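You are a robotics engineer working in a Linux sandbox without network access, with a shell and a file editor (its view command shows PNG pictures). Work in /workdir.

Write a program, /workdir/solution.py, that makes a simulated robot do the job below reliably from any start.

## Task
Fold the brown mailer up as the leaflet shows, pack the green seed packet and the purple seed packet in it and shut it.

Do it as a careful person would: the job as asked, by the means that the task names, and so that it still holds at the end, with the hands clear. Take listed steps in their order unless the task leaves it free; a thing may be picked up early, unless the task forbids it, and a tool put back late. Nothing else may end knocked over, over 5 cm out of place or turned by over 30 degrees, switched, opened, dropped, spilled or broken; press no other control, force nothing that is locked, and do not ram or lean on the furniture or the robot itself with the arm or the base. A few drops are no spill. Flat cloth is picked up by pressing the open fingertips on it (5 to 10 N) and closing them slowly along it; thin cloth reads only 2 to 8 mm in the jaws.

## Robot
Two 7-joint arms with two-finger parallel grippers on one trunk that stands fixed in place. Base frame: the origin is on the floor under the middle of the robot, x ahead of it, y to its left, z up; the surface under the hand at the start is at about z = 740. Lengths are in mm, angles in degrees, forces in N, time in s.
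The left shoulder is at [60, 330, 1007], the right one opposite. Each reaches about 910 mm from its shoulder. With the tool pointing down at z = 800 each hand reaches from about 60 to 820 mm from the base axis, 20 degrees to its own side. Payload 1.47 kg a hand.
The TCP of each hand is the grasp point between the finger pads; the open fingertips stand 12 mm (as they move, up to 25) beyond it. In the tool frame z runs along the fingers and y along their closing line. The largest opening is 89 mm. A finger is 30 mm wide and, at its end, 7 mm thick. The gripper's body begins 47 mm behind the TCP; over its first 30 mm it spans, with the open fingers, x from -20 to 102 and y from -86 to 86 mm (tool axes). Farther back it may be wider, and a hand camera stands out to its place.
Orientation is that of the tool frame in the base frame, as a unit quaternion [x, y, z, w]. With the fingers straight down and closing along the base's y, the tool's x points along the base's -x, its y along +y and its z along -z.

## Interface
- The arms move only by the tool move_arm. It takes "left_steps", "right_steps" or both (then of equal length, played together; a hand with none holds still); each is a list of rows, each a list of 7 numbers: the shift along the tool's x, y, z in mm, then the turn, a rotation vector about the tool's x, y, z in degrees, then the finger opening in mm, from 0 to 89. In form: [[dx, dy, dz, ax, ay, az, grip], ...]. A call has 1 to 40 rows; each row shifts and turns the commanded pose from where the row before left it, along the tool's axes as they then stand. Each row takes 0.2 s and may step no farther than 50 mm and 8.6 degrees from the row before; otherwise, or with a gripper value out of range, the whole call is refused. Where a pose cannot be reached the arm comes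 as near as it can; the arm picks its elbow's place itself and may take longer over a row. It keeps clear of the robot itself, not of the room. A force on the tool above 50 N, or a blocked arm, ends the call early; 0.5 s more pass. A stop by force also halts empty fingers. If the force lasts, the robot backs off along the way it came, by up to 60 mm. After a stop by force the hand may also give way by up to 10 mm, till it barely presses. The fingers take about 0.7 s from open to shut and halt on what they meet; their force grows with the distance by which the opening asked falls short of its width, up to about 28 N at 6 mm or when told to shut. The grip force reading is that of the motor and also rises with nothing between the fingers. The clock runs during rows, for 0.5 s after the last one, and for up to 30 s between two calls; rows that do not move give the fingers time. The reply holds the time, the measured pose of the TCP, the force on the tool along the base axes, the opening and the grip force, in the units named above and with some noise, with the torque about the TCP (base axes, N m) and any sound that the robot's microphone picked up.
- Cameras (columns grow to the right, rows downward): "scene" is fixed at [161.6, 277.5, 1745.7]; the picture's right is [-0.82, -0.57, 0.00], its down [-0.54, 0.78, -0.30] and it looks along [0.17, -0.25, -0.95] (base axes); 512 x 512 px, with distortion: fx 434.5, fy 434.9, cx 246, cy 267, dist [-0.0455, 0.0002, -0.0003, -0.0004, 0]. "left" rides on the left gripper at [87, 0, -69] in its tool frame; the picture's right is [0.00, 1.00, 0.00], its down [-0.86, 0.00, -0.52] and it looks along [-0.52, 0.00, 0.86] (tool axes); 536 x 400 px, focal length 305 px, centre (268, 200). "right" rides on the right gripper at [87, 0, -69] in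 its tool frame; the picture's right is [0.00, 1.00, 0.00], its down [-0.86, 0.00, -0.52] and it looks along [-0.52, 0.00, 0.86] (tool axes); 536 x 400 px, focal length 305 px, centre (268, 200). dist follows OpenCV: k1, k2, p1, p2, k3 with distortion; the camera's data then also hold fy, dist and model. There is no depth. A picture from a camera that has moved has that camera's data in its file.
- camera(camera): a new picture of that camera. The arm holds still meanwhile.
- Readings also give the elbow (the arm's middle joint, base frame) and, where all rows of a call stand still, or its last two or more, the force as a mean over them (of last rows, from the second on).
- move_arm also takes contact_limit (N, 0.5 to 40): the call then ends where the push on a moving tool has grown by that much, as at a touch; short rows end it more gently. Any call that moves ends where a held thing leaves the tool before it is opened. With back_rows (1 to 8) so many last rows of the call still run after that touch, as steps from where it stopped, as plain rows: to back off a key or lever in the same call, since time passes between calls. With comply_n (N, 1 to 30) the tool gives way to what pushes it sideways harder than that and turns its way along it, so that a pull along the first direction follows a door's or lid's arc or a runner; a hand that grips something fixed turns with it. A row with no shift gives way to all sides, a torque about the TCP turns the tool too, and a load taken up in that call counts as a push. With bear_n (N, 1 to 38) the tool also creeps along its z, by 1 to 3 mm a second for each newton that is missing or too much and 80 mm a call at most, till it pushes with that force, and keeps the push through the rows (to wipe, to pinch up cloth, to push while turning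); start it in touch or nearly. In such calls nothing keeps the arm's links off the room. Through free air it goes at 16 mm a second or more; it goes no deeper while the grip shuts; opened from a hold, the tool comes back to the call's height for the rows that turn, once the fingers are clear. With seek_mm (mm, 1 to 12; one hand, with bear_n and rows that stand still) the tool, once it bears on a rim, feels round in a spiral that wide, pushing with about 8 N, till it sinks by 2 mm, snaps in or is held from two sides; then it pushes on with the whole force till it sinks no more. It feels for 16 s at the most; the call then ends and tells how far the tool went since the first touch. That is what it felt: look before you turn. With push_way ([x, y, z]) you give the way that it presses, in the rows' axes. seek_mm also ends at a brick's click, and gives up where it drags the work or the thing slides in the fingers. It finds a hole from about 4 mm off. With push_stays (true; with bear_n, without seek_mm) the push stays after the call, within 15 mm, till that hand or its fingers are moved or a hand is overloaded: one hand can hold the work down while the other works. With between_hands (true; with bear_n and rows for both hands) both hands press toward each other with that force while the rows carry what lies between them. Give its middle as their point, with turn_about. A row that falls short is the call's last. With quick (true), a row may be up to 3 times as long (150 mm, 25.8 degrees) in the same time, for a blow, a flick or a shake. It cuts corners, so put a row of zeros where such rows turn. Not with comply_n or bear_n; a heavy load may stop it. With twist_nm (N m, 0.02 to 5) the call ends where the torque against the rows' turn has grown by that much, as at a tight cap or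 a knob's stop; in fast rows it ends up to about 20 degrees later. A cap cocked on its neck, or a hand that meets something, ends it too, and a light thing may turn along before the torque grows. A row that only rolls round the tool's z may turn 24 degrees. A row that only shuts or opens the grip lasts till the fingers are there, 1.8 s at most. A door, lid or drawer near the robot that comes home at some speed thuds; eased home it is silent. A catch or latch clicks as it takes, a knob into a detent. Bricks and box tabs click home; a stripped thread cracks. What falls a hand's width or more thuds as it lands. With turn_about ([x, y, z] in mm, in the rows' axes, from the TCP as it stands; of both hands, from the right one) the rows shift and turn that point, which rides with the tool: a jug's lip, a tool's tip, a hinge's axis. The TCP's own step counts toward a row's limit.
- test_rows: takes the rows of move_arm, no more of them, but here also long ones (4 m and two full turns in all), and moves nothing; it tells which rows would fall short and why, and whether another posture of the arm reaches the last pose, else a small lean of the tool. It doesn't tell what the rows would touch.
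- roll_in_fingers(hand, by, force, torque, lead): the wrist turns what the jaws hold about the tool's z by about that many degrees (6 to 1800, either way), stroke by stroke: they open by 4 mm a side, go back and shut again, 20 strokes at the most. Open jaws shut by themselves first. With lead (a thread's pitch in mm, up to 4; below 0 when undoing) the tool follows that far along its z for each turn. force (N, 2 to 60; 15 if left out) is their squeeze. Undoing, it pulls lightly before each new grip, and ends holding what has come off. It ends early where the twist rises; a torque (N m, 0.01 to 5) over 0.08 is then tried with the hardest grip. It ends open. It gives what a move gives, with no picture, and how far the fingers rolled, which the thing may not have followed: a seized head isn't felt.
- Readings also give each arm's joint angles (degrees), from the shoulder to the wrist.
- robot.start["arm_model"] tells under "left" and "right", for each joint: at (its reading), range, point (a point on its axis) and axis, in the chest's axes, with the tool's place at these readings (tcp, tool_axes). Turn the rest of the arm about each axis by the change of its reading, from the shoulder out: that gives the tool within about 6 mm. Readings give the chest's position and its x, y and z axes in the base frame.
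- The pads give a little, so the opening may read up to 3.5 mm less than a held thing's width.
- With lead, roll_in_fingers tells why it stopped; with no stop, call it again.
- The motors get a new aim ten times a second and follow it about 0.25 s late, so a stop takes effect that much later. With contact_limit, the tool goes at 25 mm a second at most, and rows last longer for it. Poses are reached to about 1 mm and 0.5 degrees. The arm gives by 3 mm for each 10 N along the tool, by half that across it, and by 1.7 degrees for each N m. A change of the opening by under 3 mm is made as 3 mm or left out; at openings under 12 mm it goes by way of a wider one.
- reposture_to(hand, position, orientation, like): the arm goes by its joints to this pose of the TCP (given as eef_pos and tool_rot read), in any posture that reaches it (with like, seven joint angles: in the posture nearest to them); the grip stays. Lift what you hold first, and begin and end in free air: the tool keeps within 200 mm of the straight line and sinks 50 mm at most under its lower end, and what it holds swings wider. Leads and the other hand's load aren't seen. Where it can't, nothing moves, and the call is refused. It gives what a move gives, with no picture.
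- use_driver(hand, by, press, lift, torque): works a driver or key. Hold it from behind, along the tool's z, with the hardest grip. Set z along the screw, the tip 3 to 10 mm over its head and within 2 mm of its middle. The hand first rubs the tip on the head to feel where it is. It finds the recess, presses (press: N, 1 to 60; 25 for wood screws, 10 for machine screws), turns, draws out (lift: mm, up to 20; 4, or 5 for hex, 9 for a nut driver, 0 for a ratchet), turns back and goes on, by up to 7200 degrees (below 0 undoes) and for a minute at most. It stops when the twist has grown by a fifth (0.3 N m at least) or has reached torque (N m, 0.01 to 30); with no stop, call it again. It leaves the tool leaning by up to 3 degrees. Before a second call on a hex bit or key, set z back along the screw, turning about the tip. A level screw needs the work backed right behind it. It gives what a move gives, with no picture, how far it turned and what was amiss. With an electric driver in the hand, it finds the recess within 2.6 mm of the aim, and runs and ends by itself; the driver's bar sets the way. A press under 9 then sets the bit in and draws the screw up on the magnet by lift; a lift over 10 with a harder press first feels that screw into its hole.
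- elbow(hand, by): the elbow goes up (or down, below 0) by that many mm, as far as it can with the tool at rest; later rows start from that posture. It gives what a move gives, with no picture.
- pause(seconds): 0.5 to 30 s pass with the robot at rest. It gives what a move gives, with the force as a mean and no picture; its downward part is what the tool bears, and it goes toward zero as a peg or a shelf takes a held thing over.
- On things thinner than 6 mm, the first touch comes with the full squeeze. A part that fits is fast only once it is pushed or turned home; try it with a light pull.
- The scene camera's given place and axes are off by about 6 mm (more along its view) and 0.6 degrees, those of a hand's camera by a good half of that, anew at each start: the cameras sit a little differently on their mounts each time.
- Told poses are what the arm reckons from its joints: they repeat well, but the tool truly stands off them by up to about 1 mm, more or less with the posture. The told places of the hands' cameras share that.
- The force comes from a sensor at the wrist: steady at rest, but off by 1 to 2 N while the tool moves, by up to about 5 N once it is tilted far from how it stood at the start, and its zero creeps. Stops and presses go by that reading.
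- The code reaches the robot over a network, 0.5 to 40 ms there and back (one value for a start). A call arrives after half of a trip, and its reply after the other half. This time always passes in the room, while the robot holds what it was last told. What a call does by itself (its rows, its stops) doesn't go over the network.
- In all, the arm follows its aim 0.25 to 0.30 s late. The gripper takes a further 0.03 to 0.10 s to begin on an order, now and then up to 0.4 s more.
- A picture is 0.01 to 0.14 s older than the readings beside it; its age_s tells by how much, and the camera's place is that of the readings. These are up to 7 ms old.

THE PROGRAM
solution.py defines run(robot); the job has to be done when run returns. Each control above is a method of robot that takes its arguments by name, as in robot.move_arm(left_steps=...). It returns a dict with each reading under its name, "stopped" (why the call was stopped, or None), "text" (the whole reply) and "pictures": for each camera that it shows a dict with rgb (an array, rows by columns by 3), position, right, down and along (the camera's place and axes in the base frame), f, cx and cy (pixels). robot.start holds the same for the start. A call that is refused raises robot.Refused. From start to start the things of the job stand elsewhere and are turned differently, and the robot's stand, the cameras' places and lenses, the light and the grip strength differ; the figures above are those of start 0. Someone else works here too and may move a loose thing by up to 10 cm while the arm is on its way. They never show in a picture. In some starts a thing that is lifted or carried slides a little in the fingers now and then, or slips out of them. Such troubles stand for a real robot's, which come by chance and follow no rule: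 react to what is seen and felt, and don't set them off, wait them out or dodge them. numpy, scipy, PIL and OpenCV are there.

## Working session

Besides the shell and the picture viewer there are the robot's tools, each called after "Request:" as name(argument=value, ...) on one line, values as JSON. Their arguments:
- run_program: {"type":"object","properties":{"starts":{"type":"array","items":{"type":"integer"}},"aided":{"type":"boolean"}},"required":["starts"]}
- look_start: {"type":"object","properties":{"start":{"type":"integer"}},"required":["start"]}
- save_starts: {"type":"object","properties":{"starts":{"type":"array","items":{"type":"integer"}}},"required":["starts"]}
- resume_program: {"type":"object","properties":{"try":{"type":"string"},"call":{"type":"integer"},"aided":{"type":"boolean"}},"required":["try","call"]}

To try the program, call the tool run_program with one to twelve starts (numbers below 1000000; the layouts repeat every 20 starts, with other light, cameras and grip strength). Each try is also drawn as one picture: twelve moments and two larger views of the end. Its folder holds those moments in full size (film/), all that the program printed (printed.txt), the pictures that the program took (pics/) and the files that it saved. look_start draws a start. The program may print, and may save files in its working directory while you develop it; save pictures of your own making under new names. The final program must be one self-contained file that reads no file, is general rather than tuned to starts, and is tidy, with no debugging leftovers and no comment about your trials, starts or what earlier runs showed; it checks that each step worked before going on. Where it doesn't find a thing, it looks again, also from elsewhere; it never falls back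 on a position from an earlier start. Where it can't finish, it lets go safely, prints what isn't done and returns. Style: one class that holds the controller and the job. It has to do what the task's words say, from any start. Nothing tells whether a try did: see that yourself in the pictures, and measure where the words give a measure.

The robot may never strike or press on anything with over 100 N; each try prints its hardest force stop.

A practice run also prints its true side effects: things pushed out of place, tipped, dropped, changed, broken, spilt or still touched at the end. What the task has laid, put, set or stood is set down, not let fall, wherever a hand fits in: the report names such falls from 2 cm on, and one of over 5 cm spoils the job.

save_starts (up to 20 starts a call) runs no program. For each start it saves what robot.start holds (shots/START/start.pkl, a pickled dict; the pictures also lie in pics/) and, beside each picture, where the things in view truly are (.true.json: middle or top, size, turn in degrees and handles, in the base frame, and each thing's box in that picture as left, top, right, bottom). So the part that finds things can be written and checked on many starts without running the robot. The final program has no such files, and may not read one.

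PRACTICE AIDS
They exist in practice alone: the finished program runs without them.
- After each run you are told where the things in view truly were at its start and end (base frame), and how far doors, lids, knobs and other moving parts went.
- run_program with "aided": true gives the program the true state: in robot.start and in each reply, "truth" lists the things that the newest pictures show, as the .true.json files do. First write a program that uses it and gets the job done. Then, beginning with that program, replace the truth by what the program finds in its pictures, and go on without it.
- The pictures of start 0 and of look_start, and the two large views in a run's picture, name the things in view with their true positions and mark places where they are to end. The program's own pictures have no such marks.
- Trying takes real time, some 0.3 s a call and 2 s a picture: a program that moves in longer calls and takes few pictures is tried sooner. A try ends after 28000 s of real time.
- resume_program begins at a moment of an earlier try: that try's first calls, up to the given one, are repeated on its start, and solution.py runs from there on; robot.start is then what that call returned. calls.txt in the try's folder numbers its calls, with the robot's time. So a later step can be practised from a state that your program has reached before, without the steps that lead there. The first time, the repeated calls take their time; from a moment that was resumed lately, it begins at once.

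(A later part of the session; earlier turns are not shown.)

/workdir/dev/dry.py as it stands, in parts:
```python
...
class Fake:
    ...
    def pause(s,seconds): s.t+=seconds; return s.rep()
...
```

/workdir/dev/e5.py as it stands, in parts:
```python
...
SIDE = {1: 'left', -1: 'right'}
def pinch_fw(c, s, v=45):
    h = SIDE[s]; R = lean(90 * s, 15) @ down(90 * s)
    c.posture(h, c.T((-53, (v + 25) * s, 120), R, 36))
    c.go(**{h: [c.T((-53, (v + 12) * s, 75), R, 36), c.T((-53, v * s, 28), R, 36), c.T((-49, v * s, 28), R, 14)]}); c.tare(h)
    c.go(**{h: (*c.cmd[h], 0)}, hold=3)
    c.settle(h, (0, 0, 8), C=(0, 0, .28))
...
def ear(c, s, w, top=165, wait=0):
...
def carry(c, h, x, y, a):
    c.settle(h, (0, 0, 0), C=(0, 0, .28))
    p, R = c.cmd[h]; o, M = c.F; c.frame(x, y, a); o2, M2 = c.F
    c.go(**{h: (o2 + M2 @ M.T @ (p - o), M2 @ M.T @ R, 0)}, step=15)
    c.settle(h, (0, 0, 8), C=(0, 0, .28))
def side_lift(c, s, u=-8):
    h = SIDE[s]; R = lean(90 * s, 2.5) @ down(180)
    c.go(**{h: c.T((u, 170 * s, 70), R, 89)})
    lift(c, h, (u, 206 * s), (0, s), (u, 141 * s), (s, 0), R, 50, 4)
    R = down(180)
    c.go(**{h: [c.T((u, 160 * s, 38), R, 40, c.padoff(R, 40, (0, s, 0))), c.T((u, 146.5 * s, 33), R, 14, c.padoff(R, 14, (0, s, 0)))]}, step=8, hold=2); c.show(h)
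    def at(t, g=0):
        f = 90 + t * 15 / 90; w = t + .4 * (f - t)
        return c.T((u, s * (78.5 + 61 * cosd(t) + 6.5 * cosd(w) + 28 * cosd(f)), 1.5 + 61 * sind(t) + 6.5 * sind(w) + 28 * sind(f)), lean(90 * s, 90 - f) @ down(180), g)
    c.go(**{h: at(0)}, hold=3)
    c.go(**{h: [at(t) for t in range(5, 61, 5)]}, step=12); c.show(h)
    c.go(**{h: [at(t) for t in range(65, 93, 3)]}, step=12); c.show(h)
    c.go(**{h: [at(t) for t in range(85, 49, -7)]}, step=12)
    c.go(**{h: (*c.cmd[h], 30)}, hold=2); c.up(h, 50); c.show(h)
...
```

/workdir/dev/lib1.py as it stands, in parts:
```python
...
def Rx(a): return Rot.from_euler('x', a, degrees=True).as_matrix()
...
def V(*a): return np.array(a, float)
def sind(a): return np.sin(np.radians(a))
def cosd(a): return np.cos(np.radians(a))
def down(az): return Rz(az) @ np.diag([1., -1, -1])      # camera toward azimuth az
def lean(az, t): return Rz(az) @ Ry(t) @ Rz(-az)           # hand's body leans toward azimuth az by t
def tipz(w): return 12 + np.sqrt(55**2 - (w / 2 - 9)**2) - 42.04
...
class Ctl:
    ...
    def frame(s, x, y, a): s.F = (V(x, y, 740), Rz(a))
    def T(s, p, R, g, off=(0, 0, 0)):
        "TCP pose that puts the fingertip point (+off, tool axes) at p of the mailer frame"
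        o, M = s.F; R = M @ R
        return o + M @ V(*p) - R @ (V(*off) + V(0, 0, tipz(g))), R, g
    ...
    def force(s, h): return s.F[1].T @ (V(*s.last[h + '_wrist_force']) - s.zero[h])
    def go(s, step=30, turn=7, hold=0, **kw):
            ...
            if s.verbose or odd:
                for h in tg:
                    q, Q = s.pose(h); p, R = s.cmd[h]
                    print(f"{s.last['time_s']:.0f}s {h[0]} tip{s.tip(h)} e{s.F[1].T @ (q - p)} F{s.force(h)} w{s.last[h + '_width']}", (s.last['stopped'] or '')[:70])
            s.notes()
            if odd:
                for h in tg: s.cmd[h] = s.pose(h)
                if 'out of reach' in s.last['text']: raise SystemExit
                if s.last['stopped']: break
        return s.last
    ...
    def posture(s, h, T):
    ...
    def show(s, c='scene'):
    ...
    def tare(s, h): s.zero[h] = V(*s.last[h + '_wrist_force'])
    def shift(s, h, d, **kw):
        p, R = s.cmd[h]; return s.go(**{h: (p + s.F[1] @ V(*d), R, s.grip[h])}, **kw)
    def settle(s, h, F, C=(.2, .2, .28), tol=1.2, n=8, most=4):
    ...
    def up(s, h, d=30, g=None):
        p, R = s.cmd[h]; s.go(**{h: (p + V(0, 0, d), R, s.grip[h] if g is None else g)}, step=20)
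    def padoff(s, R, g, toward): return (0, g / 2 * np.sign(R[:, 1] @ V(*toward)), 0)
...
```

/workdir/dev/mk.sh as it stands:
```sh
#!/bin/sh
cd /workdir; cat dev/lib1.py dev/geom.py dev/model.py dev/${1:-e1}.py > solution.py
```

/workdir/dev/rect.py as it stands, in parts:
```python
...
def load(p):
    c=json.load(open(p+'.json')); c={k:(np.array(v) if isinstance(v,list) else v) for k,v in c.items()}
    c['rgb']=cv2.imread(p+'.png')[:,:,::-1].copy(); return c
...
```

View /workdir/start0/pics/000_scene.png

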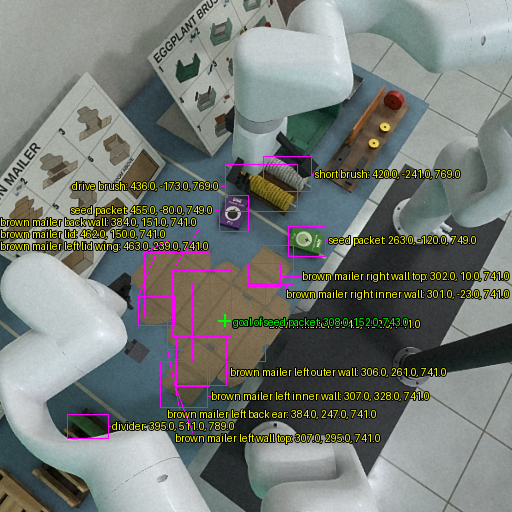

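```bash
cd /workdir; ls pics runs/024_start7 runs/026_start7 runs/026_start7/pics runs/026_start7/film; cat runs/026_start7/printed.txt; python3 -c "
import json;print(json.dumps(json.load(open('shots/7/pics/000_scene.true.json')))[:6000])"
```

```text
pics:
a.png
all0.png
all1.png
blank.png
leaf.png
r.png

runs/024_start7:
calls.txt
film
film.png
pics
printed.txt
solution.py

runs/026_start7:
calls.txt
film
film.png
pics
printed.txt
solution.py

runs/026_start7/film:
00_270s.png
01_270s.png
02_285s.png
03_285s.png
04_285s.png
05_301s.png
06_301s.png
07_317s.png
08_317s.png
09_317s.png
10_317s.png
11_317s.png

runs/026_start7/pics:
169_left.json
169_left.png
178_left.json
178_left.png
180_left.json
180_left.png
184_left.json
184_left.png
186_left.json
186_left.png
190_left.json
190_left.png
193_left.json
193_left.png
195_left.json
195_left.png
198_left.json
198_left.png
200_left.json
200_left.png
202_left.json
202_left.png
204_left.json
204_left.png
206_left.json
206_left.png
208_left.json
208_left.png
210_left.json
210_left.png
212_left.json
212_left.png
214_left.json
214_left.png
216_left.json
216_left.png
218_left.json
218_left.png
220_left.json
220_left.png
222_left.json
222_left.png
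225_left.json
225_left.png
272s l tip[ -7.2 170.2  70.3] e[0.8 0.1 0.3] F[-0.3 -0.1  0. ] w88.9 
274s l tip[ -8.4 167.9   5.8] e[-0.3  0.3 -0.1] F[-0.4  0.4 -0.1] w88.9 
275s l tip[ -7.9 168.8   1.8] e[0.1 1.1 0.7] F[-2.2  0.3  4.9] w89.3 
settle l 2 tip [ -7.5 168.3   2. ] [-2.2  0.3  4.9] [-2.1 -0.1  4.1] [-0.7 -0.8  2.1]
277s l tip[ -7.8 162.9   2.6] e[0.2 1.3 0.6] F[ 0.6  2.  -0.1] w88.9 
push [ 0.6  2.  -0.1] [ 0.8  3.3 -0.1]
279s l tip[ -7.4 137.6  53.6] e[0.6 0.4 1.2] F[1.3 2.8 1.5] w88.9 
   T BW=77 FW=90 LBE=80 LFE=72 LIW=25 LWT=26 RBE=-10 RFE=-34 at=(446.0, 215.0, 741.0, 15.0, 0)
281s l tip[ -0.1 155.9  49.4] e[ 7.6 14.8 16. ] F[0.3 1.6 1.2] w31.2 stopped in row 4 (left hand): the force on the tool passed its limit a
   T LIW=40 LWT=11 at=(453.0, 206.0, 742.0, 14.0, 0)
282s l tip[  1.9 159.1  49. ] e[ 9.3 13.9 15.7] F[ 0.8  0.6 -0.5] w0.0 stopped in row 3 (left hand): the force on the tool passed its limit a
286s l tip[ -7.6 104.8  89.2] e[ 0.3 -0.8  1. ] F[ 0.5 -0.7  0.1] w0.0 
   T LIW=25 LWT=6 at=(457.0, 197.0, 741.0, 14.0, 0)
288s l tip[-6.9 67.3 97.6] e[ 0.9 -0.7  1.7] F[ 0.7 -0.3  0.3] w0.0 
   T at=(457.0, 197.0, 742.0, 14.0, 0)
290s l tip[ -8.  115.1  83.4] e[-0.1 -0.8  1.4] F[ 0.5 -0.4  0.1] w0.0 
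291s l tip[ -7.7 115.4  83. ] e[ 0.2 -0.6  1.4] F[ 0.5 -0.8  0.3] w30.0 
292s l tip[ -7.6 115.5 132.7] e[ 0.3 -0.5  1.1] F[ 0.7 -0.5  0. ] w30.0 
   T BW=78
295s l tip[ -9.1 166.4  39.7] e[ 0.9 -1.2  1.1] F[-0.1 -0.1  0. ] w0.0 
298s l tip[ -8.9 117.6  69.1] e[ 0.9 -0.9  1.4] F[-0.2 -0.  -0.1] w23.9 
   T RLW=1
299s l tip[-9.5 90.8 77.8] e[ 0.5 -0.9  1.1] F[-0.2  0.1  0. ] w60.4 
   T 
301s l tip[-8.9 74.3 77.9] e[ 1.1 -0.9  1.1] F[-0.1 -0.2  0.1] w57.4 
   T 
302s l tip[-9.5 70.1 67.8] e[ 0.5 -1.5  0.9] F[-0.1 -0.3  0.1] w66.5 
   T 
303s l tip[-9.  65.2 59.3] e[ 1.  -1.1  1.7] F[-0.1 -0.2  0.1] w66.5 
   T 
304s l tip[-9.  59.5 49.7] e[ 1.  -1.6  1.3] F[0.1 0.1 0.2] w58.5 
   T 
306s l tip[-9.2 57.7 40.9] e[ 0.8 -1.3  1.1] F[ 0.1 -0.1  0.1] w50.5 
   T 
306s l tip[-8.7 58.9 35.6] e[ 1.1 -1.7  1.4] F[ 0.  -0.2  0.1] w43.3 
   T 
307s l tip[-9.1 62.3 31. ] e[ 0.8 -1.3  1.5] F[ 0.5 -0.1 -0.1] w34.6 
   T 
308s l tip[-8.7 65.  28. ] e[ 1.3 -1.6  1.6] F[ 0.4 -0.4  0.1] w26.2 
   T 
309s l tip[-8.7 69.1 26. ] e[ 1.3 -0.7  1.4] F[ 0.5 -0.4  0.3] w20.5 
   T LFE=64
310s l tip[-9.  71.  25.1] e[ 0.9 -1.5  1.4] F[ 0.7 -1.2  0.8] w15.6 
   T LFE=57 at=(457.0, 198.0, 742.0, 14.0, 0)
312s l tip[-8.4 71.2 24.8] e[ 1.6 -3.3  2.1] F[ 1.4 -4.1  1.5] w11.8 
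   T LFE=65 at=(454.0, 200.0, 742.0, 14.0, 0)
314s l tip[-7.9 68.9 24.7] e[ 2.  -5.6  1.8] F[ 2.  -7.9  0.7] w8.4 
   T LFE=74 at=(452.0, 202.0, 742.0, 15.0, 0)
316s l tip[-8.1 69.  24.9] e[ 1.7 -5.4  2.2] F[ 0.4 -0.5  0.1] w24.7 
   T LFE=66 at=(457.0, 197.0, 742.0, 14.0, 0)
317s l tip[-9.2 73.1 94. ] e[ 0.7 -1.4  1.3] F[ 0.2 -0.1 -0.3] w24.7 
   T LFE=64
{"time_s": 0.0, "things": [{"name": "brown mailer", "centre": [341.0, 143.0, 741.0], "size": [156.0, 98.0, 3.0], "yaw": -88.0, "tilt": 0, "foot_top_z": [740.0, 743.0], "box": [178, 251, 275, 330]}, {"name": "seed packet", "centre": [246.0, -74.0, 749.0], "size": [52.0, 80.0, 18.0], "yaw": -6.0, "tilt": 0, "foot_top_z": [740.0, 758.0], "box": [252, 369, 308, 427]}, {"name": "brown mailer inside", "top": [345.0, 143.0, 743.0], "size": [112.0, 71.0], "yaw": -88.0}, {"name": "seed packet", "centre": [463.0, -40.0, 749.0], "size": [52.0, 80.0, 18.0], "yaw": -101.0, "tilt": 0, "foot_top_z": [740.0, 758.0], "box": [318, 281, 370, 326]}, {"name": "drive brush", "centre": [436.0, -173.0, 769.0], "size": [42.0, 42.0, 214.0], "yaw": -90.0, "tilt": 90, "foot_top_z": [747.0, 791.0], "box": [356, 311, 434, 400]}, {"name": "brown mailer left back ear", "centre": [416.0, 242.0, 741.0], "handles": [[411.0, 258.0, 741.0]], "moves": "turns", "axis": [1.0, 0.04, 0.0], "pivot": [419.0, 221.0, 741.0], "now": 0.0, "shut_open": [90.0, 0.0], "box": [201, 227, 235, 250]}, {"name": "brown mailer left lid wing", "centre": [495.0, 238.0, 741.0], "handles": [[504.0, 260.0, 741.0]], "moves": "turns", "axis": [1.0, 0.04, 0.0], "pivot": [495.0, 216.0, 741.0], "now": 0.0, "shut_open": [90.0, 0.0], "box": [233, 203, 267, 233]}, {"name": "brown mailer left wall top", "centre": [336.0, 286.0, 741.0], "moves": "turns", "axis": [1.0, 0.04, 0.0], "pivot": [336.0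, 282.0, 741.0], "now": -0.0, "shut_open": [90.0, 0.0], "box": [155, 233, 191, 264]}, {"name": "brown mailer left inner wall", "centre": [335.0, 319.0, 741.0], "handles": [[334.0, 341.0, 741.0]], "moves": "turns", "axis": [1.0, 0.04, 0.0], "pivot": [336.0, 289.0, 741.0], "now": -0.0, "shut_open": [90.0, 0.0], "box": [136, 219, 188, 261]}, {"name": "brown mailer left outer wall", "centre": [337.0, 252.0, 741.0], "moves": "turns", "axis": [1.0, 0.04, 0.0], "pivot": [338.0, 221.0, 741.0], "now": -0.0, "shut_open": [90.0, 0.0], "box": [156, 233, 214, 282]}, {"name": "short brush", "centre": [420.0, -241.0, 769.0], "size": [42.0, 42.0, 183.0], "yaw": -90.0, "tilt": 90, "foot_top_z": [747.0, 791.0], "box": [390, 347, 457, 428]}, {"name": "divider", "centre": [395.0, 511.0, 789.0], "size": [114.0, 7.0, 82.0], "yaw": 0.0, "tilt": 0, "foot_top_z": [748.0, 830.0], "box": [94, 133, 144, 188]}, {"name": "roller rest", "centre": [420.0, -206.0, 747.0], "size": [116.0, 150.0, 13.0], "yaw": -90.0, "tilt": 0, "foot_top_z": [740.0, 753.0], "box": [351, 328, 458, 434]}, {"name": "brown mailer back wall", "centre": [421.0, 146.0, 741.0], "moves": "turns", "axis": [0.04, -1.0, 0.0], "pivot": [390.0, 145.0, 741.0], "now": -0.0, "shut_open": [90.0, 0.0], "box": [215, 233, 294, 294]}, {"name": "brown mailer lid", "centre": [499.0, 149.0, 741.0], "moves": "turns", "axis": [0.04, -1.0, 0.0], "pivot": [451.0, 147.0, 741.0], "now": -0.0, "shut_open": [90.0, 0.0], "box": [239, 208, 321, 271]}, {"name": "brown mailer right inner wall", "centre": [348.0, -33.0, 741.0], "handles": [[349.0, -55.0, 741.0]], "moves": "turns", "axis": [-1.0, -0.04, 0.0], "pivot": [347.0, -3.0, 741.0], "now": -0.0, "shut_open": [90.0, 0.0], "box": [270, 317, 328, 372]}]}
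```

View /workdir/pics/leaf.png

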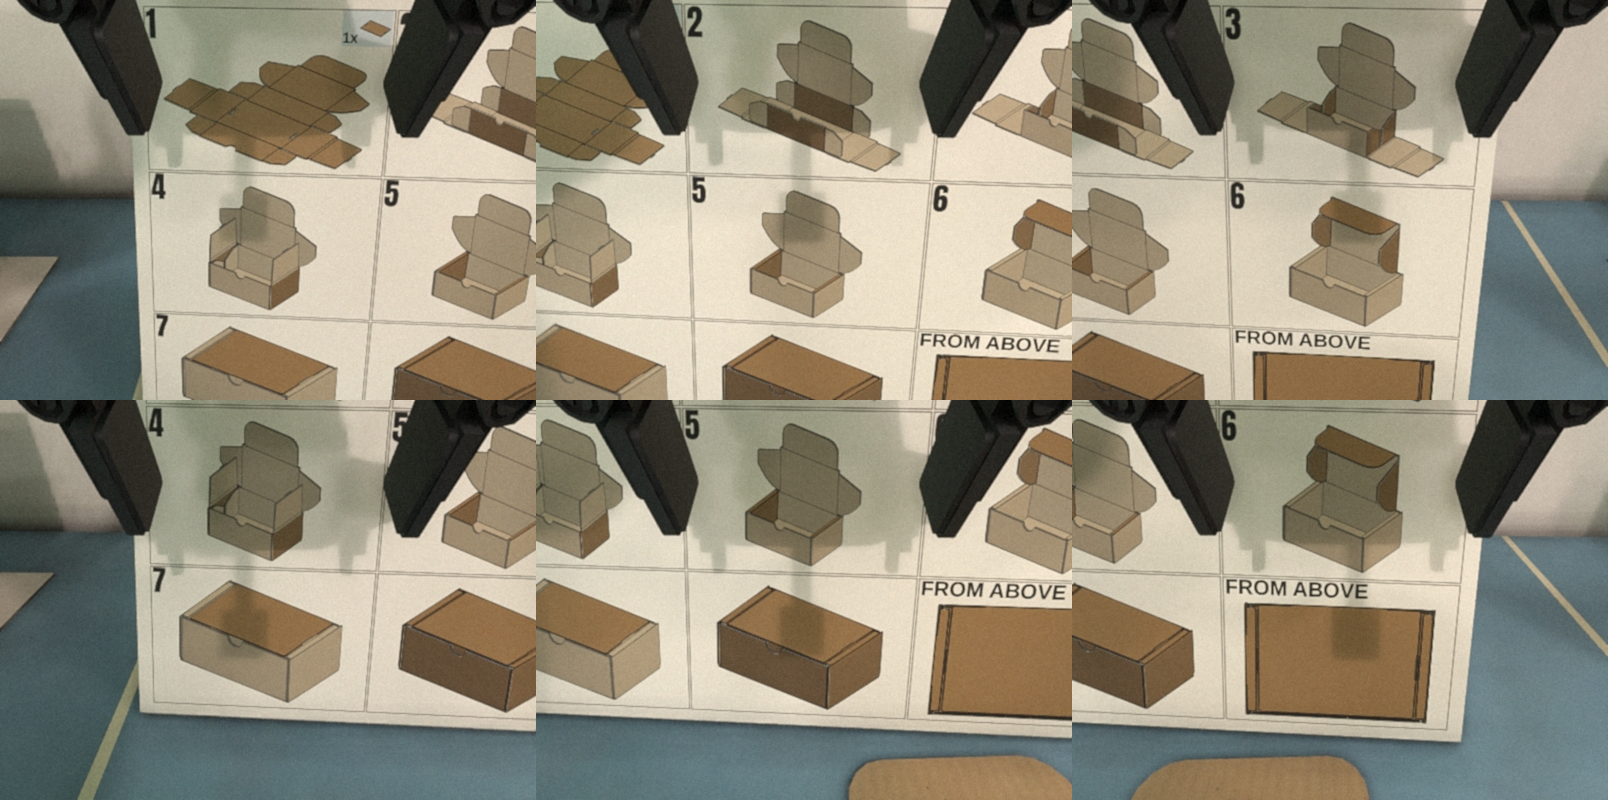

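View /workdir/runs/026_start7/film.png

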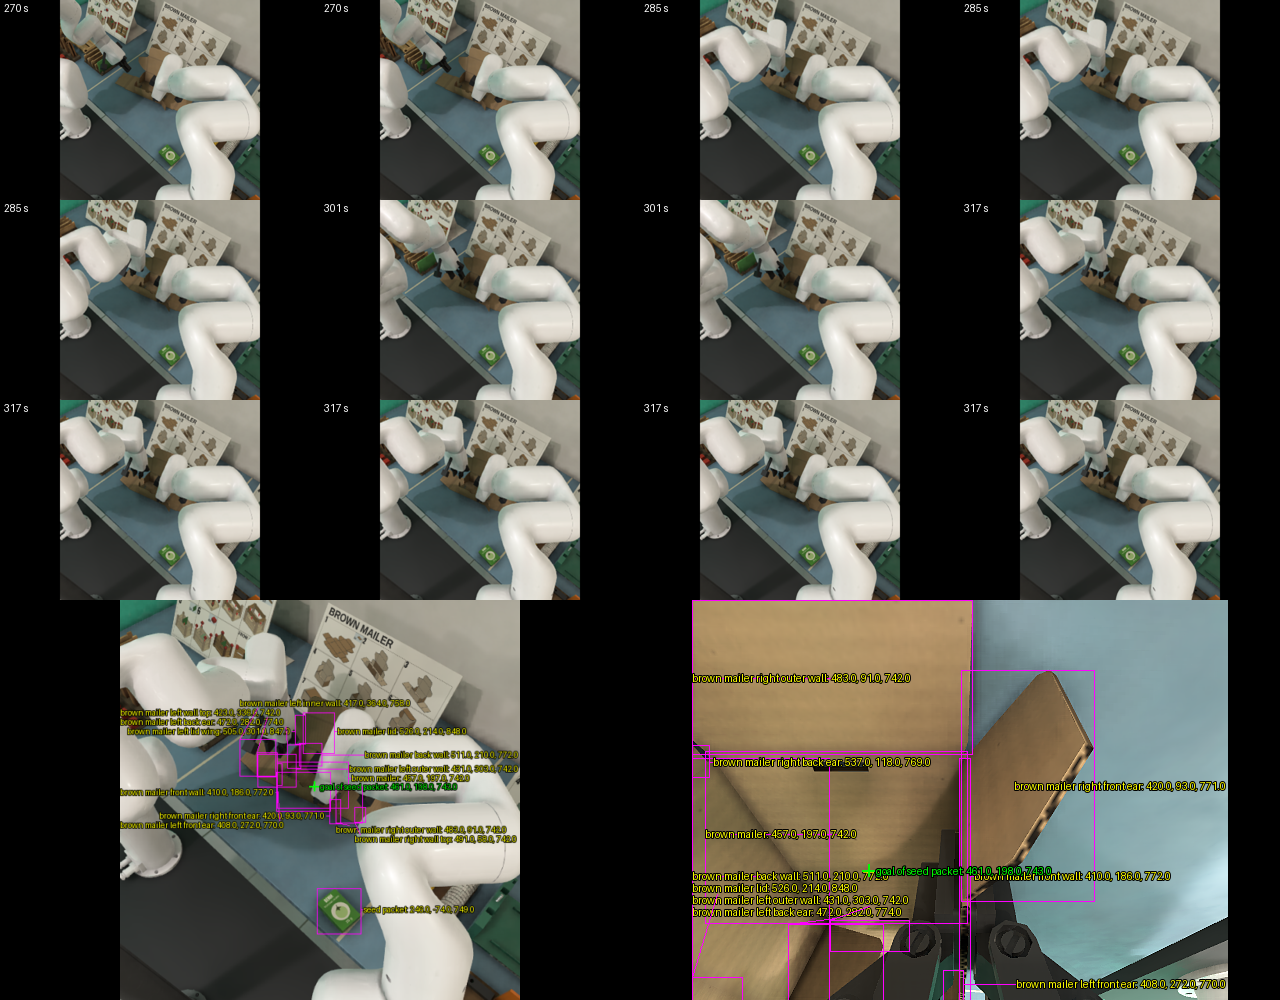

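```bash
cd /workdir; sed -n '160,185p' runs/026_start7/calls.txt | cut -c1-400
```

```text
160 289.8 s move_arm
161 291.4 s move_arm
162 292.5 s move_arm
163 292.5 s camera
164 295.3 s move_arm
165 297.5 s move_arm
166 297.5 s camera
167 299.2 s move_arm
168 299.3 s camera
169 300.6 s move_arm
170 300.6 s camera
171 302.0 s move_arm
172 302.0 s camera
173 303.1 s move_arm
174 303.1 s camera
175 304.3 s move_arm
176 304.3 s camera
177 305.5 s move_arm
178 305.5 s camera
179 306.4 s move_arm
180 306.4 s camera
181 307.4 s move_arm
182 307.4 s camera
183 308.3 s move_arm
184 308.3 s camera
185 309.3 s move_arm
```

```bash
cd /workdir; cat > dev/side2d.py <<'E'
import numpy as np, cv2
exec(open('/workdir/dev/lib1.py').read())
D=lambda a: V(cosd(a),sind(a))
def chain(t,b):
    p=[V(78.5,1.5)]; 
    for L,a in ((61,t),(6.5,t+b/2),(58,t+b)): p.append(p[-1]+L*D(a))
    return p
FING=np.array([(0,0),(6,0),(12,8),(12,40),(35,60),(25,68),(0,40)],float)
def fingers(tip,l,W):
    y=D(-l); h=D(90-l)      # y outward, h toward the body ; tip = inner finger's tip centre
    inner=[tip+(3-a)*y+b*h for a,b in FING]; outer=[tip+(3+W+a)*y+b*h for a,b in FING]
    c=tip+(3+W/2)*y; t=tipz(W)+47
    body=[c+a*y+b*h for a,b in ((-50,t),(50,t),(50,t+70),(-50,t+70))]
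    return [np.array(x) for x in (inner,outer,body)]
def key(t,b,r,l,W=None):
    p=chain(t,b); f=t+b; n=D(f-90)
    tip=p[2]+r*D(f); I=fingers(tip,l,0)[0][:4]
    al=(I-p[2])@D(f); tip=tip+n*(1.5-((I[:3]-p[2])@n).min())
    if W is None:
        for W in np.arange(89,8,-.5):
            O=fingers(tip,l,W)[1]; e=np.array([O[0]+(O[-1]-O[0])*k for k in np.linspace(0,1,41)])
            m=(e-p[0])@D(t)<63
            if m.any() and ((e[m]-p[0])@D(t-90)).min()<1.5: break
    return tip,l,W
K=[(12,38,40,45,14),(25,50,35,45,14),(40,65,32,45,14),(52,80,32,45,30),(62,92,32,40,56),(72,98,34,32),(84,103,36,24),(90,115,38,15),(90,130,40,8),(90,145,40,3),(90,160,40,0),(90,172,40,0),(90,180,40,0)]
if __name__=='__main__':
    ims=[]
    for k in K:
        tip,l,W=key(*k); print(k,tip,l,W)
        im=np.full((260,300,3),255,np.uint8); P=lambda q:(np.array(q)*[1.1,-1.1]+[5,250]).astype(np.int32)
        cv2.line(im,(0,250),(300,250),(0,0,0),1); cv2.rectangle(im,tuple(P((73.5,3))),tuple(P((76.5,58))),(0,160,0),-1)
        cv2.polylines(im,[P([V(0,1.5)]+chain(*k[:2]))],False,(40,100,180),3)
        for f in fingers(tip,l,W): cv2.polylines(im,[P(f)],True,(200,0,0),1)
        ims.append(im)
    while len(ims)%5: ims.append(ims[0]*0)
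    cv2.imwrite('/workdir/pics/a.png',np.vstack([np.hstack(ims[i:i+5]) for i in range(0,len(ims),5)]))
E
python3 dev/side2d.py
```

```text
(12, 38, 40, 45, 14) [176.9  41.9] 45 14
(25, 50, 35, 45, 14) [152.1  64.7] 45 14
(40, 65, 32, 45, 14) [121.8  78.6] 45 14
(52, 80, 32, 45, 30) [95.6 81. ] 45 30
(62, 92, 32, 40, 56) [77.3 77.6] 40 56
(72, 98, 34, 32) [61.  73.6] 32 38.5
(84, 103, 36, 24) [44.1 65.4] 24 41.5
(90, 115, 38, 15) [37.1 53. ] 15 41.0
(90, 130, 40, 8) [39.6 42.4] 8 37.5
(90, 145, 40, 3) [46. 34.] 3 31.0
(90, 160, 40, 0) [54.4 27.5] 0 22.5
(90, 172, 40, 0) [62. 24.] 0 14.5
(90, 180, 40, 0) [67.5 22.5] 0 9.0
```

View /workdir/pics/a.png

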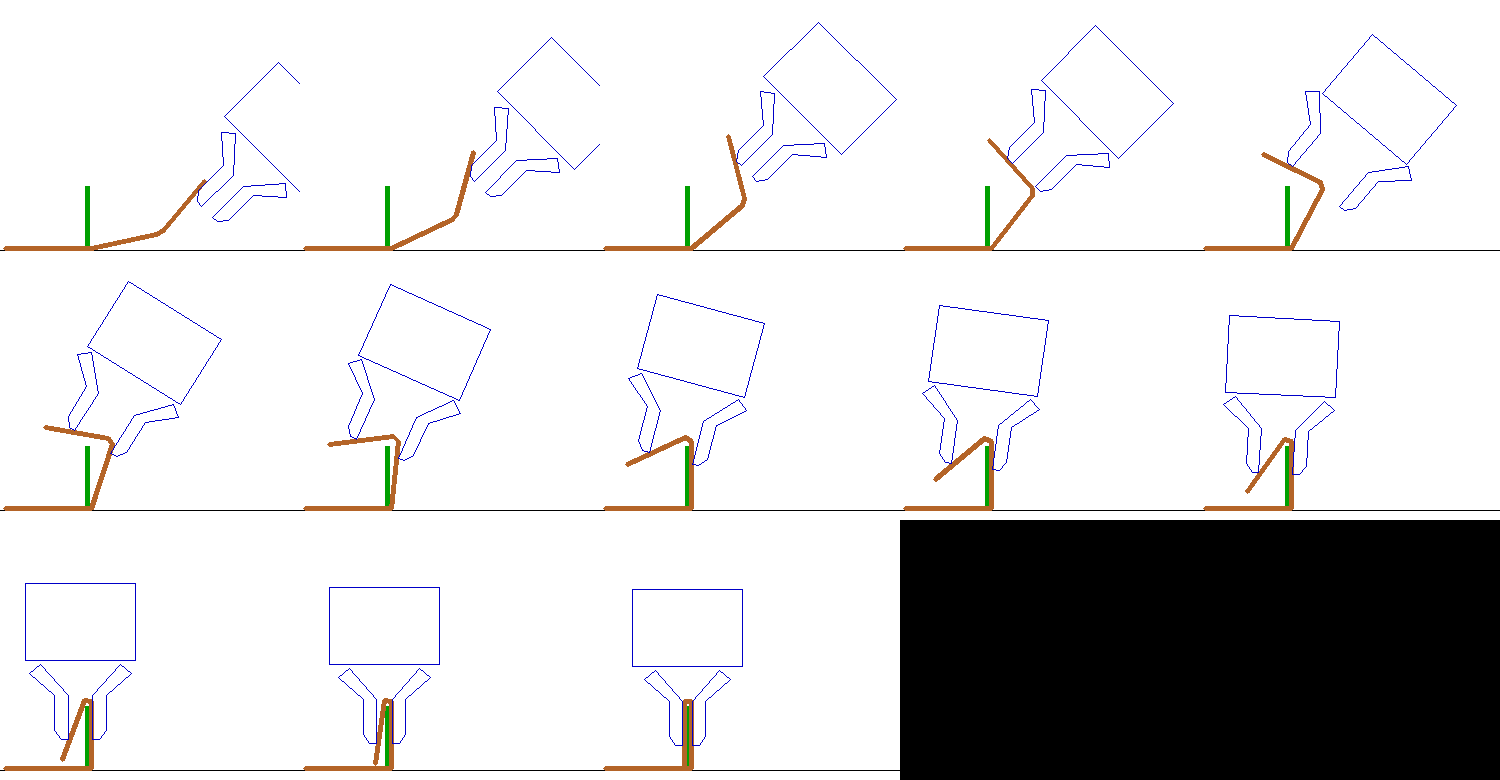

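```bash
cd /workdir; python3 - <<'E'
src=open('dev/e5.py').read()
pre=src[src.index('SIDE = '):src.index('def side_lift')]
s2=open('dev/side2d.py').read()
s2=s2[s2.index('D=lambda'):s2.index('K=[')]
open('dev/e6.py','w').write(pre+s2+'''
K=[(12,38,40,45,14),(25,50,35,45,14),(40,65,32,45,14),(52,80,32,45,34),(62,92,32,45,52),(72,98,34,42),(84,103,36,35),(90,115,38,25),(90,130,40,14),(90,145,40,6),(90,160,40,0),(90,172,40,0)]
def side(c, s, u=-12):
    h, o = SIDE[s], SIDE[-s]
    def pose(tip, l, W):
        R = lean(90 * s, l) @ down(180)
        return c.T((u, tip[0] * s, tip[1]), R, float(W), c.padoff(R, W + 6, (0, -s, 0)))
    c.go(**{h: [pose((225, 100), 45, 14), pose((225, 24), 45, 14)]}); c.tare(h)
    p, R = c.cmd[o]; O, M = c.F; piv = O + M @ V(0, -78.5 * s, 0)
    def tilt(a):
        A = M @ Rx(a * s) @ M.T
        return piv + A @ (p - piv) + V(0, 0, 2 * (a > 0)), A @ R, 0
    c.go(**{o: tilt(10)}, turn=3); c.show(h)
    c.go(**{h: pose((187, 24), 45, 14)}, step=10); c.show(h)
    c.go(**{o: tilt(0), h: pose(*key(*K[0]))}, turn=3); c.settle(o, (0, 0, 16), C=(0, 0, .28)); c.show(h)
    for k in K[1:]:
        c.go(**{h: pose(*key(*k))}, step=8, turn=4); print(k[:2], 'holder', c.force(o)); c.show(h)
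    c.go(**{h: (*c.cmd[h], 0)}, hold=4); c.show(h)
    c.go(**{h: (*c.cmd[h], 25)}, hold=3); c.show(h)
    c.up(h, 70); c.show(h)
def run(robot):
    c = Ctl(robot); c.frame(446, 217, 15)
    if c.dry: c.posture('left', c.T((0, 170, 100), lean(90, 45) @ down(180), 0)); pinch_fw(c, -1)
    else: c.grip['right'] = 0; c.zero['right'] = V(*c.last['right_wrist_force']) - V(0, 0, 8)
    side(c, 1)
''')
E
python3 dev/dry.py e6 | tail -30; sh dev/mk.sh e6
```

```text
(25, 50) holder [0. 0. 0.]
(40, 65) holder [0. 0. 0.]
(52, 80) holder [0. 0. 0.]
(62, 92) holder [0. 0. 0.]
(72, 98) holder [0. 0. 0.]
(84, 103) holder [0. 0. 0.]
(90, 115) holder [0. 0. 0.]
   IK left 15 [417.1 278.5 800.4] [  4.   -3.2   0.6 153.8  29.4  27.7 173. ] 2.8
(90, 130) holder [0. 0. 0.]
   IK left 16 [417.1 278.6 796.6] [ -4.9  -2.1  11.7 152.9  13.1  27.6 173. ] 90.6
(90, 145) holder [0. 0. 0.]
   IK left 17 [416.7 280.2 792.4] [  4.2  -0.6   3.8 151.4   0.1  29.1 173. ] 156.5
(90, 160) holder [0. 0. 0.]
   IK left 18 [415.7 283.7 788.9] [  6.4  -0.2   1.  151.8   0.   28.4 173. ] 153.9
(90, 172) holder [0. 0. 0.]
   IK left 19 [415.7 283.7 788.9] [  6.4  -0.2   1.  151.8   0.   28.4 173. ] 153.9
   IK left 20 [415.7 283.7 788.9] [  6.4  -0.2   1.  151.8   0.   28.4 173. ] 153.9
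   IK left 21 [415.7 283.7 858.9] [-55.  -23.8  62.7 147.4  28.9  47.9 173. ] 43.9
```

Request:
resume_program(try="024_start7", call=143, aided=true)

```text
start 7: the program ran to its end; ended at 302 s after 43 calls; force stops 3, the hardest at 76 N; side effects: cr short0 tipped; cr short1 tipped; cr short0 was pushed out of place; cr short1 was pushed out of place; seed box front is still touched; picture: runs/027_start7/film.png
truly, at the start (base frame, mm): brown mailer middle [341.0, 143.0, 741.0], turned -88.0 degrees; seed packet middle [246.0, -74.0, 749.0], turned -6.0 degrees; brown mailer inside top [345.0, 143.0, 743.0], turned -88.0 degrees; seed packet middle [463.0, -40.0, 749.0], turned -101.0 degrees; drive brush middle [436.0, -173.0, 769.0], turned -90.0 degrees; brown mailer left back ear middle [416.0, 242.0, 741.0], turned to 0.0 degrees (shut 90.0, open 0.0); brown mailer left lid wing middle [495.0, 238.0, 741.0], turned to 0.0 degrees (shut 90.0, open 0.0); brown mailer left wall top middle [336.0, 286.0, 741.0], turned to -0.0 degrees (shut 90.0, open 0.0); brown mailer left inner wall middle [335.0, 319.0, 741.0], turned to -0.0 degrees (shut 90.0, open 0.0); brown mailer left outer wall middle [337.0, 252.0, 741.0], turned to -0.0 degrees (shut 90.0, open 0.0); short brush middle [420.0, -241.0, 769.0], turned -90.0 degrees; divider middle [395.0, 511.0, 789.0], turned 0.0 degrees; roller rest middle [420.0, -206.0, 747.0], turned -90.0 degrees; brown mailer back wall middle [421.0, 146.0, 741.0], turned to -0.0 degrees (shut 90.0, open 0.0); brown mailer lid middle [499.0, 149.0, 741.0], turned to -0.0 degrees (shut 90.0, open 0.0); brown mailer right inner wall middle [348.0, -33.0, 741.0], turned to -0.0 degrees (shut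 90.0, open 0.0)
truly, at the end (base frame, mm): brown mailer middle [447.0, 216.0, 742.0], turned -74.0 degrees; seed packet middle [246.0, -74.0, 749.0], turned -6.0 degrees; brown mailer inside top [451.0, 217.0, 743.0], turned -74.0 degrees; brown mailer right front ear middle [413.0, 110.0, 770.0], turned to -34.2 degrees (shut 90.0, open 0.0); brown mailer front wall middle [400.0, 203.0, 772.0], turned to 89.0 degrees (shut 90.0, open 0.0); brown mailer right outer wall middle [477.0, 111.0, 742.0], turned to 0.9 degrees (shut 90.0, open 0.0); brown mailer left lid wing middle [493.0, 322.0, 847.0], turned to 0.1 degrees (shut 90.0, open 0.0); brown mailer left front ear middle [399.0, 283.0, 771.0], turned to 82.5 degrees (shut 90.0, open 0.0); brown mailer left back ear middle [459.0, 301.0, 774.0], turned to 80.1 degrees (shut 90.0, open 0.0); brown mailer right wall top middle [486.0, 79.0, 743.0], turned to 1.0 degrees (shut 90.0, open 0.0); brown mailer lid middle [517.0, 236.0, 847.0], turned to 0.5 degrees (shut 90.0, open 0.0); brown mailer right back ear middle [529.0, 140.0, 769.0], turned to -8.2 degrees (shut 90.0, open 0.0); brown mailer back wall middle [501.0, 231.0, 771.0], turned to 77.4 degrees (shut 90.0, open 0.0); brown mailer left outer wall middle [418.0, 321.0, 742.0], turned to 0.1 degrees (shut 90.0, open 0.0); brown mailer left wall top middle [409.0, 354.0, 742.0], turned to -0.0 degrees (shut 90.0, open 0.0); brown mailer tuck flap middle [532.0, 240.0, 920.0], turned to 0.2 degrees (shut 90.0, open 0.0)
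truly, parts that move: brown mailer left back ear turns from 90 (shut) to 0 (open) degrees: 0 at the start, 0 to 80.2 on the way, 80.1 at the end; brown mailer left lid wing turns from 90 (shut) to 0 (open) degrees: 0 at the start, 0 to 0.1 on the way, 0.1 at the end; brown mailer left wall top turns from 90 (shut) to 0 (open) degrees: -0 at the start, -0 to -0 on the way, -0 at the end; brown mailer left inner wall turns from 90 (shut) to 0 (open) degrees: -0 at the start, -0 to -0 on the way, -0 at the end; brown mailer left outer wall turns from 90 (shut) to 0 (open) degrees: -0 at the start, -0 to 0.1 on the way, 0.1 at the end; brown mailer back wall turns from 90 (shut) to 0 (open) degrees: -0 at the start, -0 to 77.4 on the way, 77.4 at the end; brown mailer lid turns from 90 (shut) to 0 (open) degrees: -0 at the start, -0 to 0.5 on the way, 0.5 at the end; brown mailer right inner wall turns from 90 (shut) to 0 (open) degrees: -0 at the start, -0 to 0.8 on the way, 0.8 at the end
: the force on the tool passed its limit a
274s r tip[-48.5 -51.7  34.2] e[ 0.2 -0.  -0.7] F[-0.3 -0.5  4.3] w2.7 
   T BW=77 FW=90 RBE=-8 RFE=-34 RIW=1 ROW=9 RWT=1 at=(446.0, 215.0, 756.0, 16.0, 10)
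276s l tip[ -3.6 238.8  73.5] e[ 7.3 42.8 58.2] F[ -2.2  -7.3 -21.5] w12.9 stopped in row 5 (left hand): the force on the tool passed its limit a
   T at=(446.0, 215.0, 757.0, 15.0, 10)
277s l tip[ -2.4 216.   70.1] e[ 8.3 29.9 37. ] F[ -1.5  -5.6 -20.6] w11.8 stopped in row 4 (left hand): the force on the tool passed its limit a
277s r tip[-49.5 -48.4  30.7] e[-0.9 -4.   2.3] F[-0.8 -0.3  3.8] w2.7 stopped in row 4 (left hand): the force on the tool passed its limit a
settle r 7 tip [-48.8 -45.   27.2] [-2.8  0.2 12.8] [-3.3  0.9 13.4] [-2.5  1.3 13.1] [-2.6  1.3 13.8]
   T FW=89 LFE=72 RLW=1 ROW=1 at=(446.0, 218.0, 742.0, 16.0, 0)
285s l tip[-13.3 157.2  56.3] e[-1.3 -1.6 -1.7] F[ -1.9  -6.  -24. ] w13.7 
(25, 50) holder [-2.9  0.7 14.2]
   T LBE=80
287s l tip[-13.5 126.8  71.4] e[-1.4 -1.8 -0.4] F[ -1.4  -6.1 -23.2] w13.7 
(40, 65) holder [-2.2  1.  13.5]
   T 
288s l tip[-14.  107.7  67.2] e[-1.8 -1.7  0.1] F[ -1.8  -6.7 -23.4] w33.1 
(52, 80) holder [-2.7  0.4 14.1]
   T 
289s l tip[-14.5  95.5  57.9] e[-2.4 -2.2  0.3] F[ -1.7  -6.7 -23.8] w52.4 
(62, 92) holder [-2.6  0.5 13.8]
   T 
290s l tip[-13.9  76.1  59.1] e[-1.8 -2.   0.3] F[ -2.2  -7.1 -24.6] w41.0 
(72, 98) holder [-2.2  0.5 13.9]
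   T 
292s l tip[-14.7  62.3  52.3] e[-2.6 -2.4  0.8] F[ -2.2  -7.1 -24.7] w45.6 
(84, 103) holder [-2.4  0.7 14.1]
   T LFE=84
293s l tip[-14.4  56.7  43.7] e[-2.2 -2.5  0.5] F[ -2.1  -7.3 -24.9] w45.6 
(90, 115) holder [-2.5  0.7 14.1]
   T LFE=89
294s l tip[-14.1  57.7  38.6] e[-2.  -2.8  1.4] F[ -1.9  -7.4 -24.6] w38.4 
(90, 130) holder [-2.2  0.5 13.4]
   T LFE=90
295s l tip[-14.2  61.2  33.4] e[-2.1 -2.5  1.2] F[ -1.7  -7.4 -24.9] w30.4 
(90, 145) holder [-1.9  0.7 13.3]
   T 
296s l tip[-14.2  64.8  28.2] e[-2.1 -3.1  0.7] F[ -2.   -7.1 -24.8] w22.4 
(90, 160) holder [-2.1  0.7 13.2]
   T LFE=91
297s l tip[-14.5  68.8  24.9] e[-2.4 -2.9  0.9] F[ -1.9  -7.7 -24.6] w14.8 
(90, 172) holder [-2.2 -0.1 13.8]
   T 
298s l tip[-14.6  72.2  25.2] e[-2.5  0.3  0.7] F[ -0.7  -1.6 -24.3] w3.0 
   T LFE=92 at=(447.0, 216.0, 742.0, 16.0, 0)
300s l tip[-14.7  72.3  24.8] e[-2.7  0.3  0.8] F[ -1.9  -7.8 -24.3] w24.7 
   T LFE=82 at=(447.0, 216.0, 741.0, 16.0, 0)
302s l tip[-14.7  70.2  95.1] e[-2.6 -1.5  1.1] F[ -1.7  -7.7 -24.7] w24.7 
   T at=(447.0, 216.0, 742.0, 16.0, 0)
```

```bash
cd /workdir; python3 - <<'E'
src=open('dev/e6.py').read()
src=src[:src.index('def run(')]+'''def unpinch(c, s):
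    h = SIDE[s]; c.settle(h, (0, 0, 0), C=(0, 0, .28), tol=2)
    c.go(**{h: (*c.cmd[h], 30)}, hold=3); c.shift(h, (0, 20 * s, 90))
def run(robot):
    c = Ctl(robot); c.frame(446, 217, 15)
    if c.dry: c.posture('left', c.T((0, 170, 100), lean(90, 45) @ down(180), 0)); pinch_fw(c, -1)
    else: c.grip['right'] = 0; c.zero['right'] = V(*c.last['right_wrist_force']) - V(0, 0, 8)
    c.verbose = False
    unpinch(c, -1); c.posture('right', c.T((-20, -190, 130), lean(-90, 45) @ down(180), 0))
    c.shift('left', (0, 0, 80)); pinch_fw(c, 1); carry(c, 'left', 440, 250, 15)
    ear(c, -1, 1, wait=10); ear(c, -1, -1, wait=10); c.r.pause(seconds=1)
    c.verbose = not c.dry
    side(c, -1)
'''
open('dev/e6.py','w').write(src)
s=open('dev/lib1.py').read()
s=s.replace("if s.last['stopped']: break","if s.last['stopped'] and 'passed its limit' in s.last['stopped']: raise SystemExit\n                if s.last['stopped']: break")
open('dev/lib1.py','w').write(s)
E
python3 dev/dry.py e6 | grep -v holder| tail -30; sh dev/mk.sh e6
```

```text
   IK right 31 [448.7 171.1 810.1] [ 45.8  34.7  -0.1 102.1  54.9  37.2 167.4] 0.0
   IK right 32 [446.4 179.7 804. ] [ 67.8  39.4 -24.3  96.6  54.7  44.9 173. ] 15.5
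   IK right 33 [445.7 182.3 800.4] [ 88.9  54.4 -54.3  88.8  64.   61.5 173. ] 38.6
   IK right 34 [445.7 182.2 796.6] [ 94.2  66.3 -67.7  82.4  68.5  72.6 173. ] 57.9
   IK right 35 [446.2 180.6 792.4] [ 95.   73.2 -74.3  77.4  69.9  79.1 173. ] 73.5
   IK right 36 [447.1 177.1 788.9] [ 95.1  73.1 -74.   78.3  69.8  78.5 173. ] 70.6
   IK right 37 [447.1 177.1 788.9] [ 95.1  73.1 -74.   78.3  69.8  78.5 173. ] 70.6
   IK right 38 [447.1 177.1 788.9] [ 95.1  73.1 -74.   78.3  69.8  78.5 173. ] 70.6
   IK right 39 [447.1 177.1 858.9] [ 95.1  68.6 -78.8  75.7  66.4  85.1 173. ] 78.0
```

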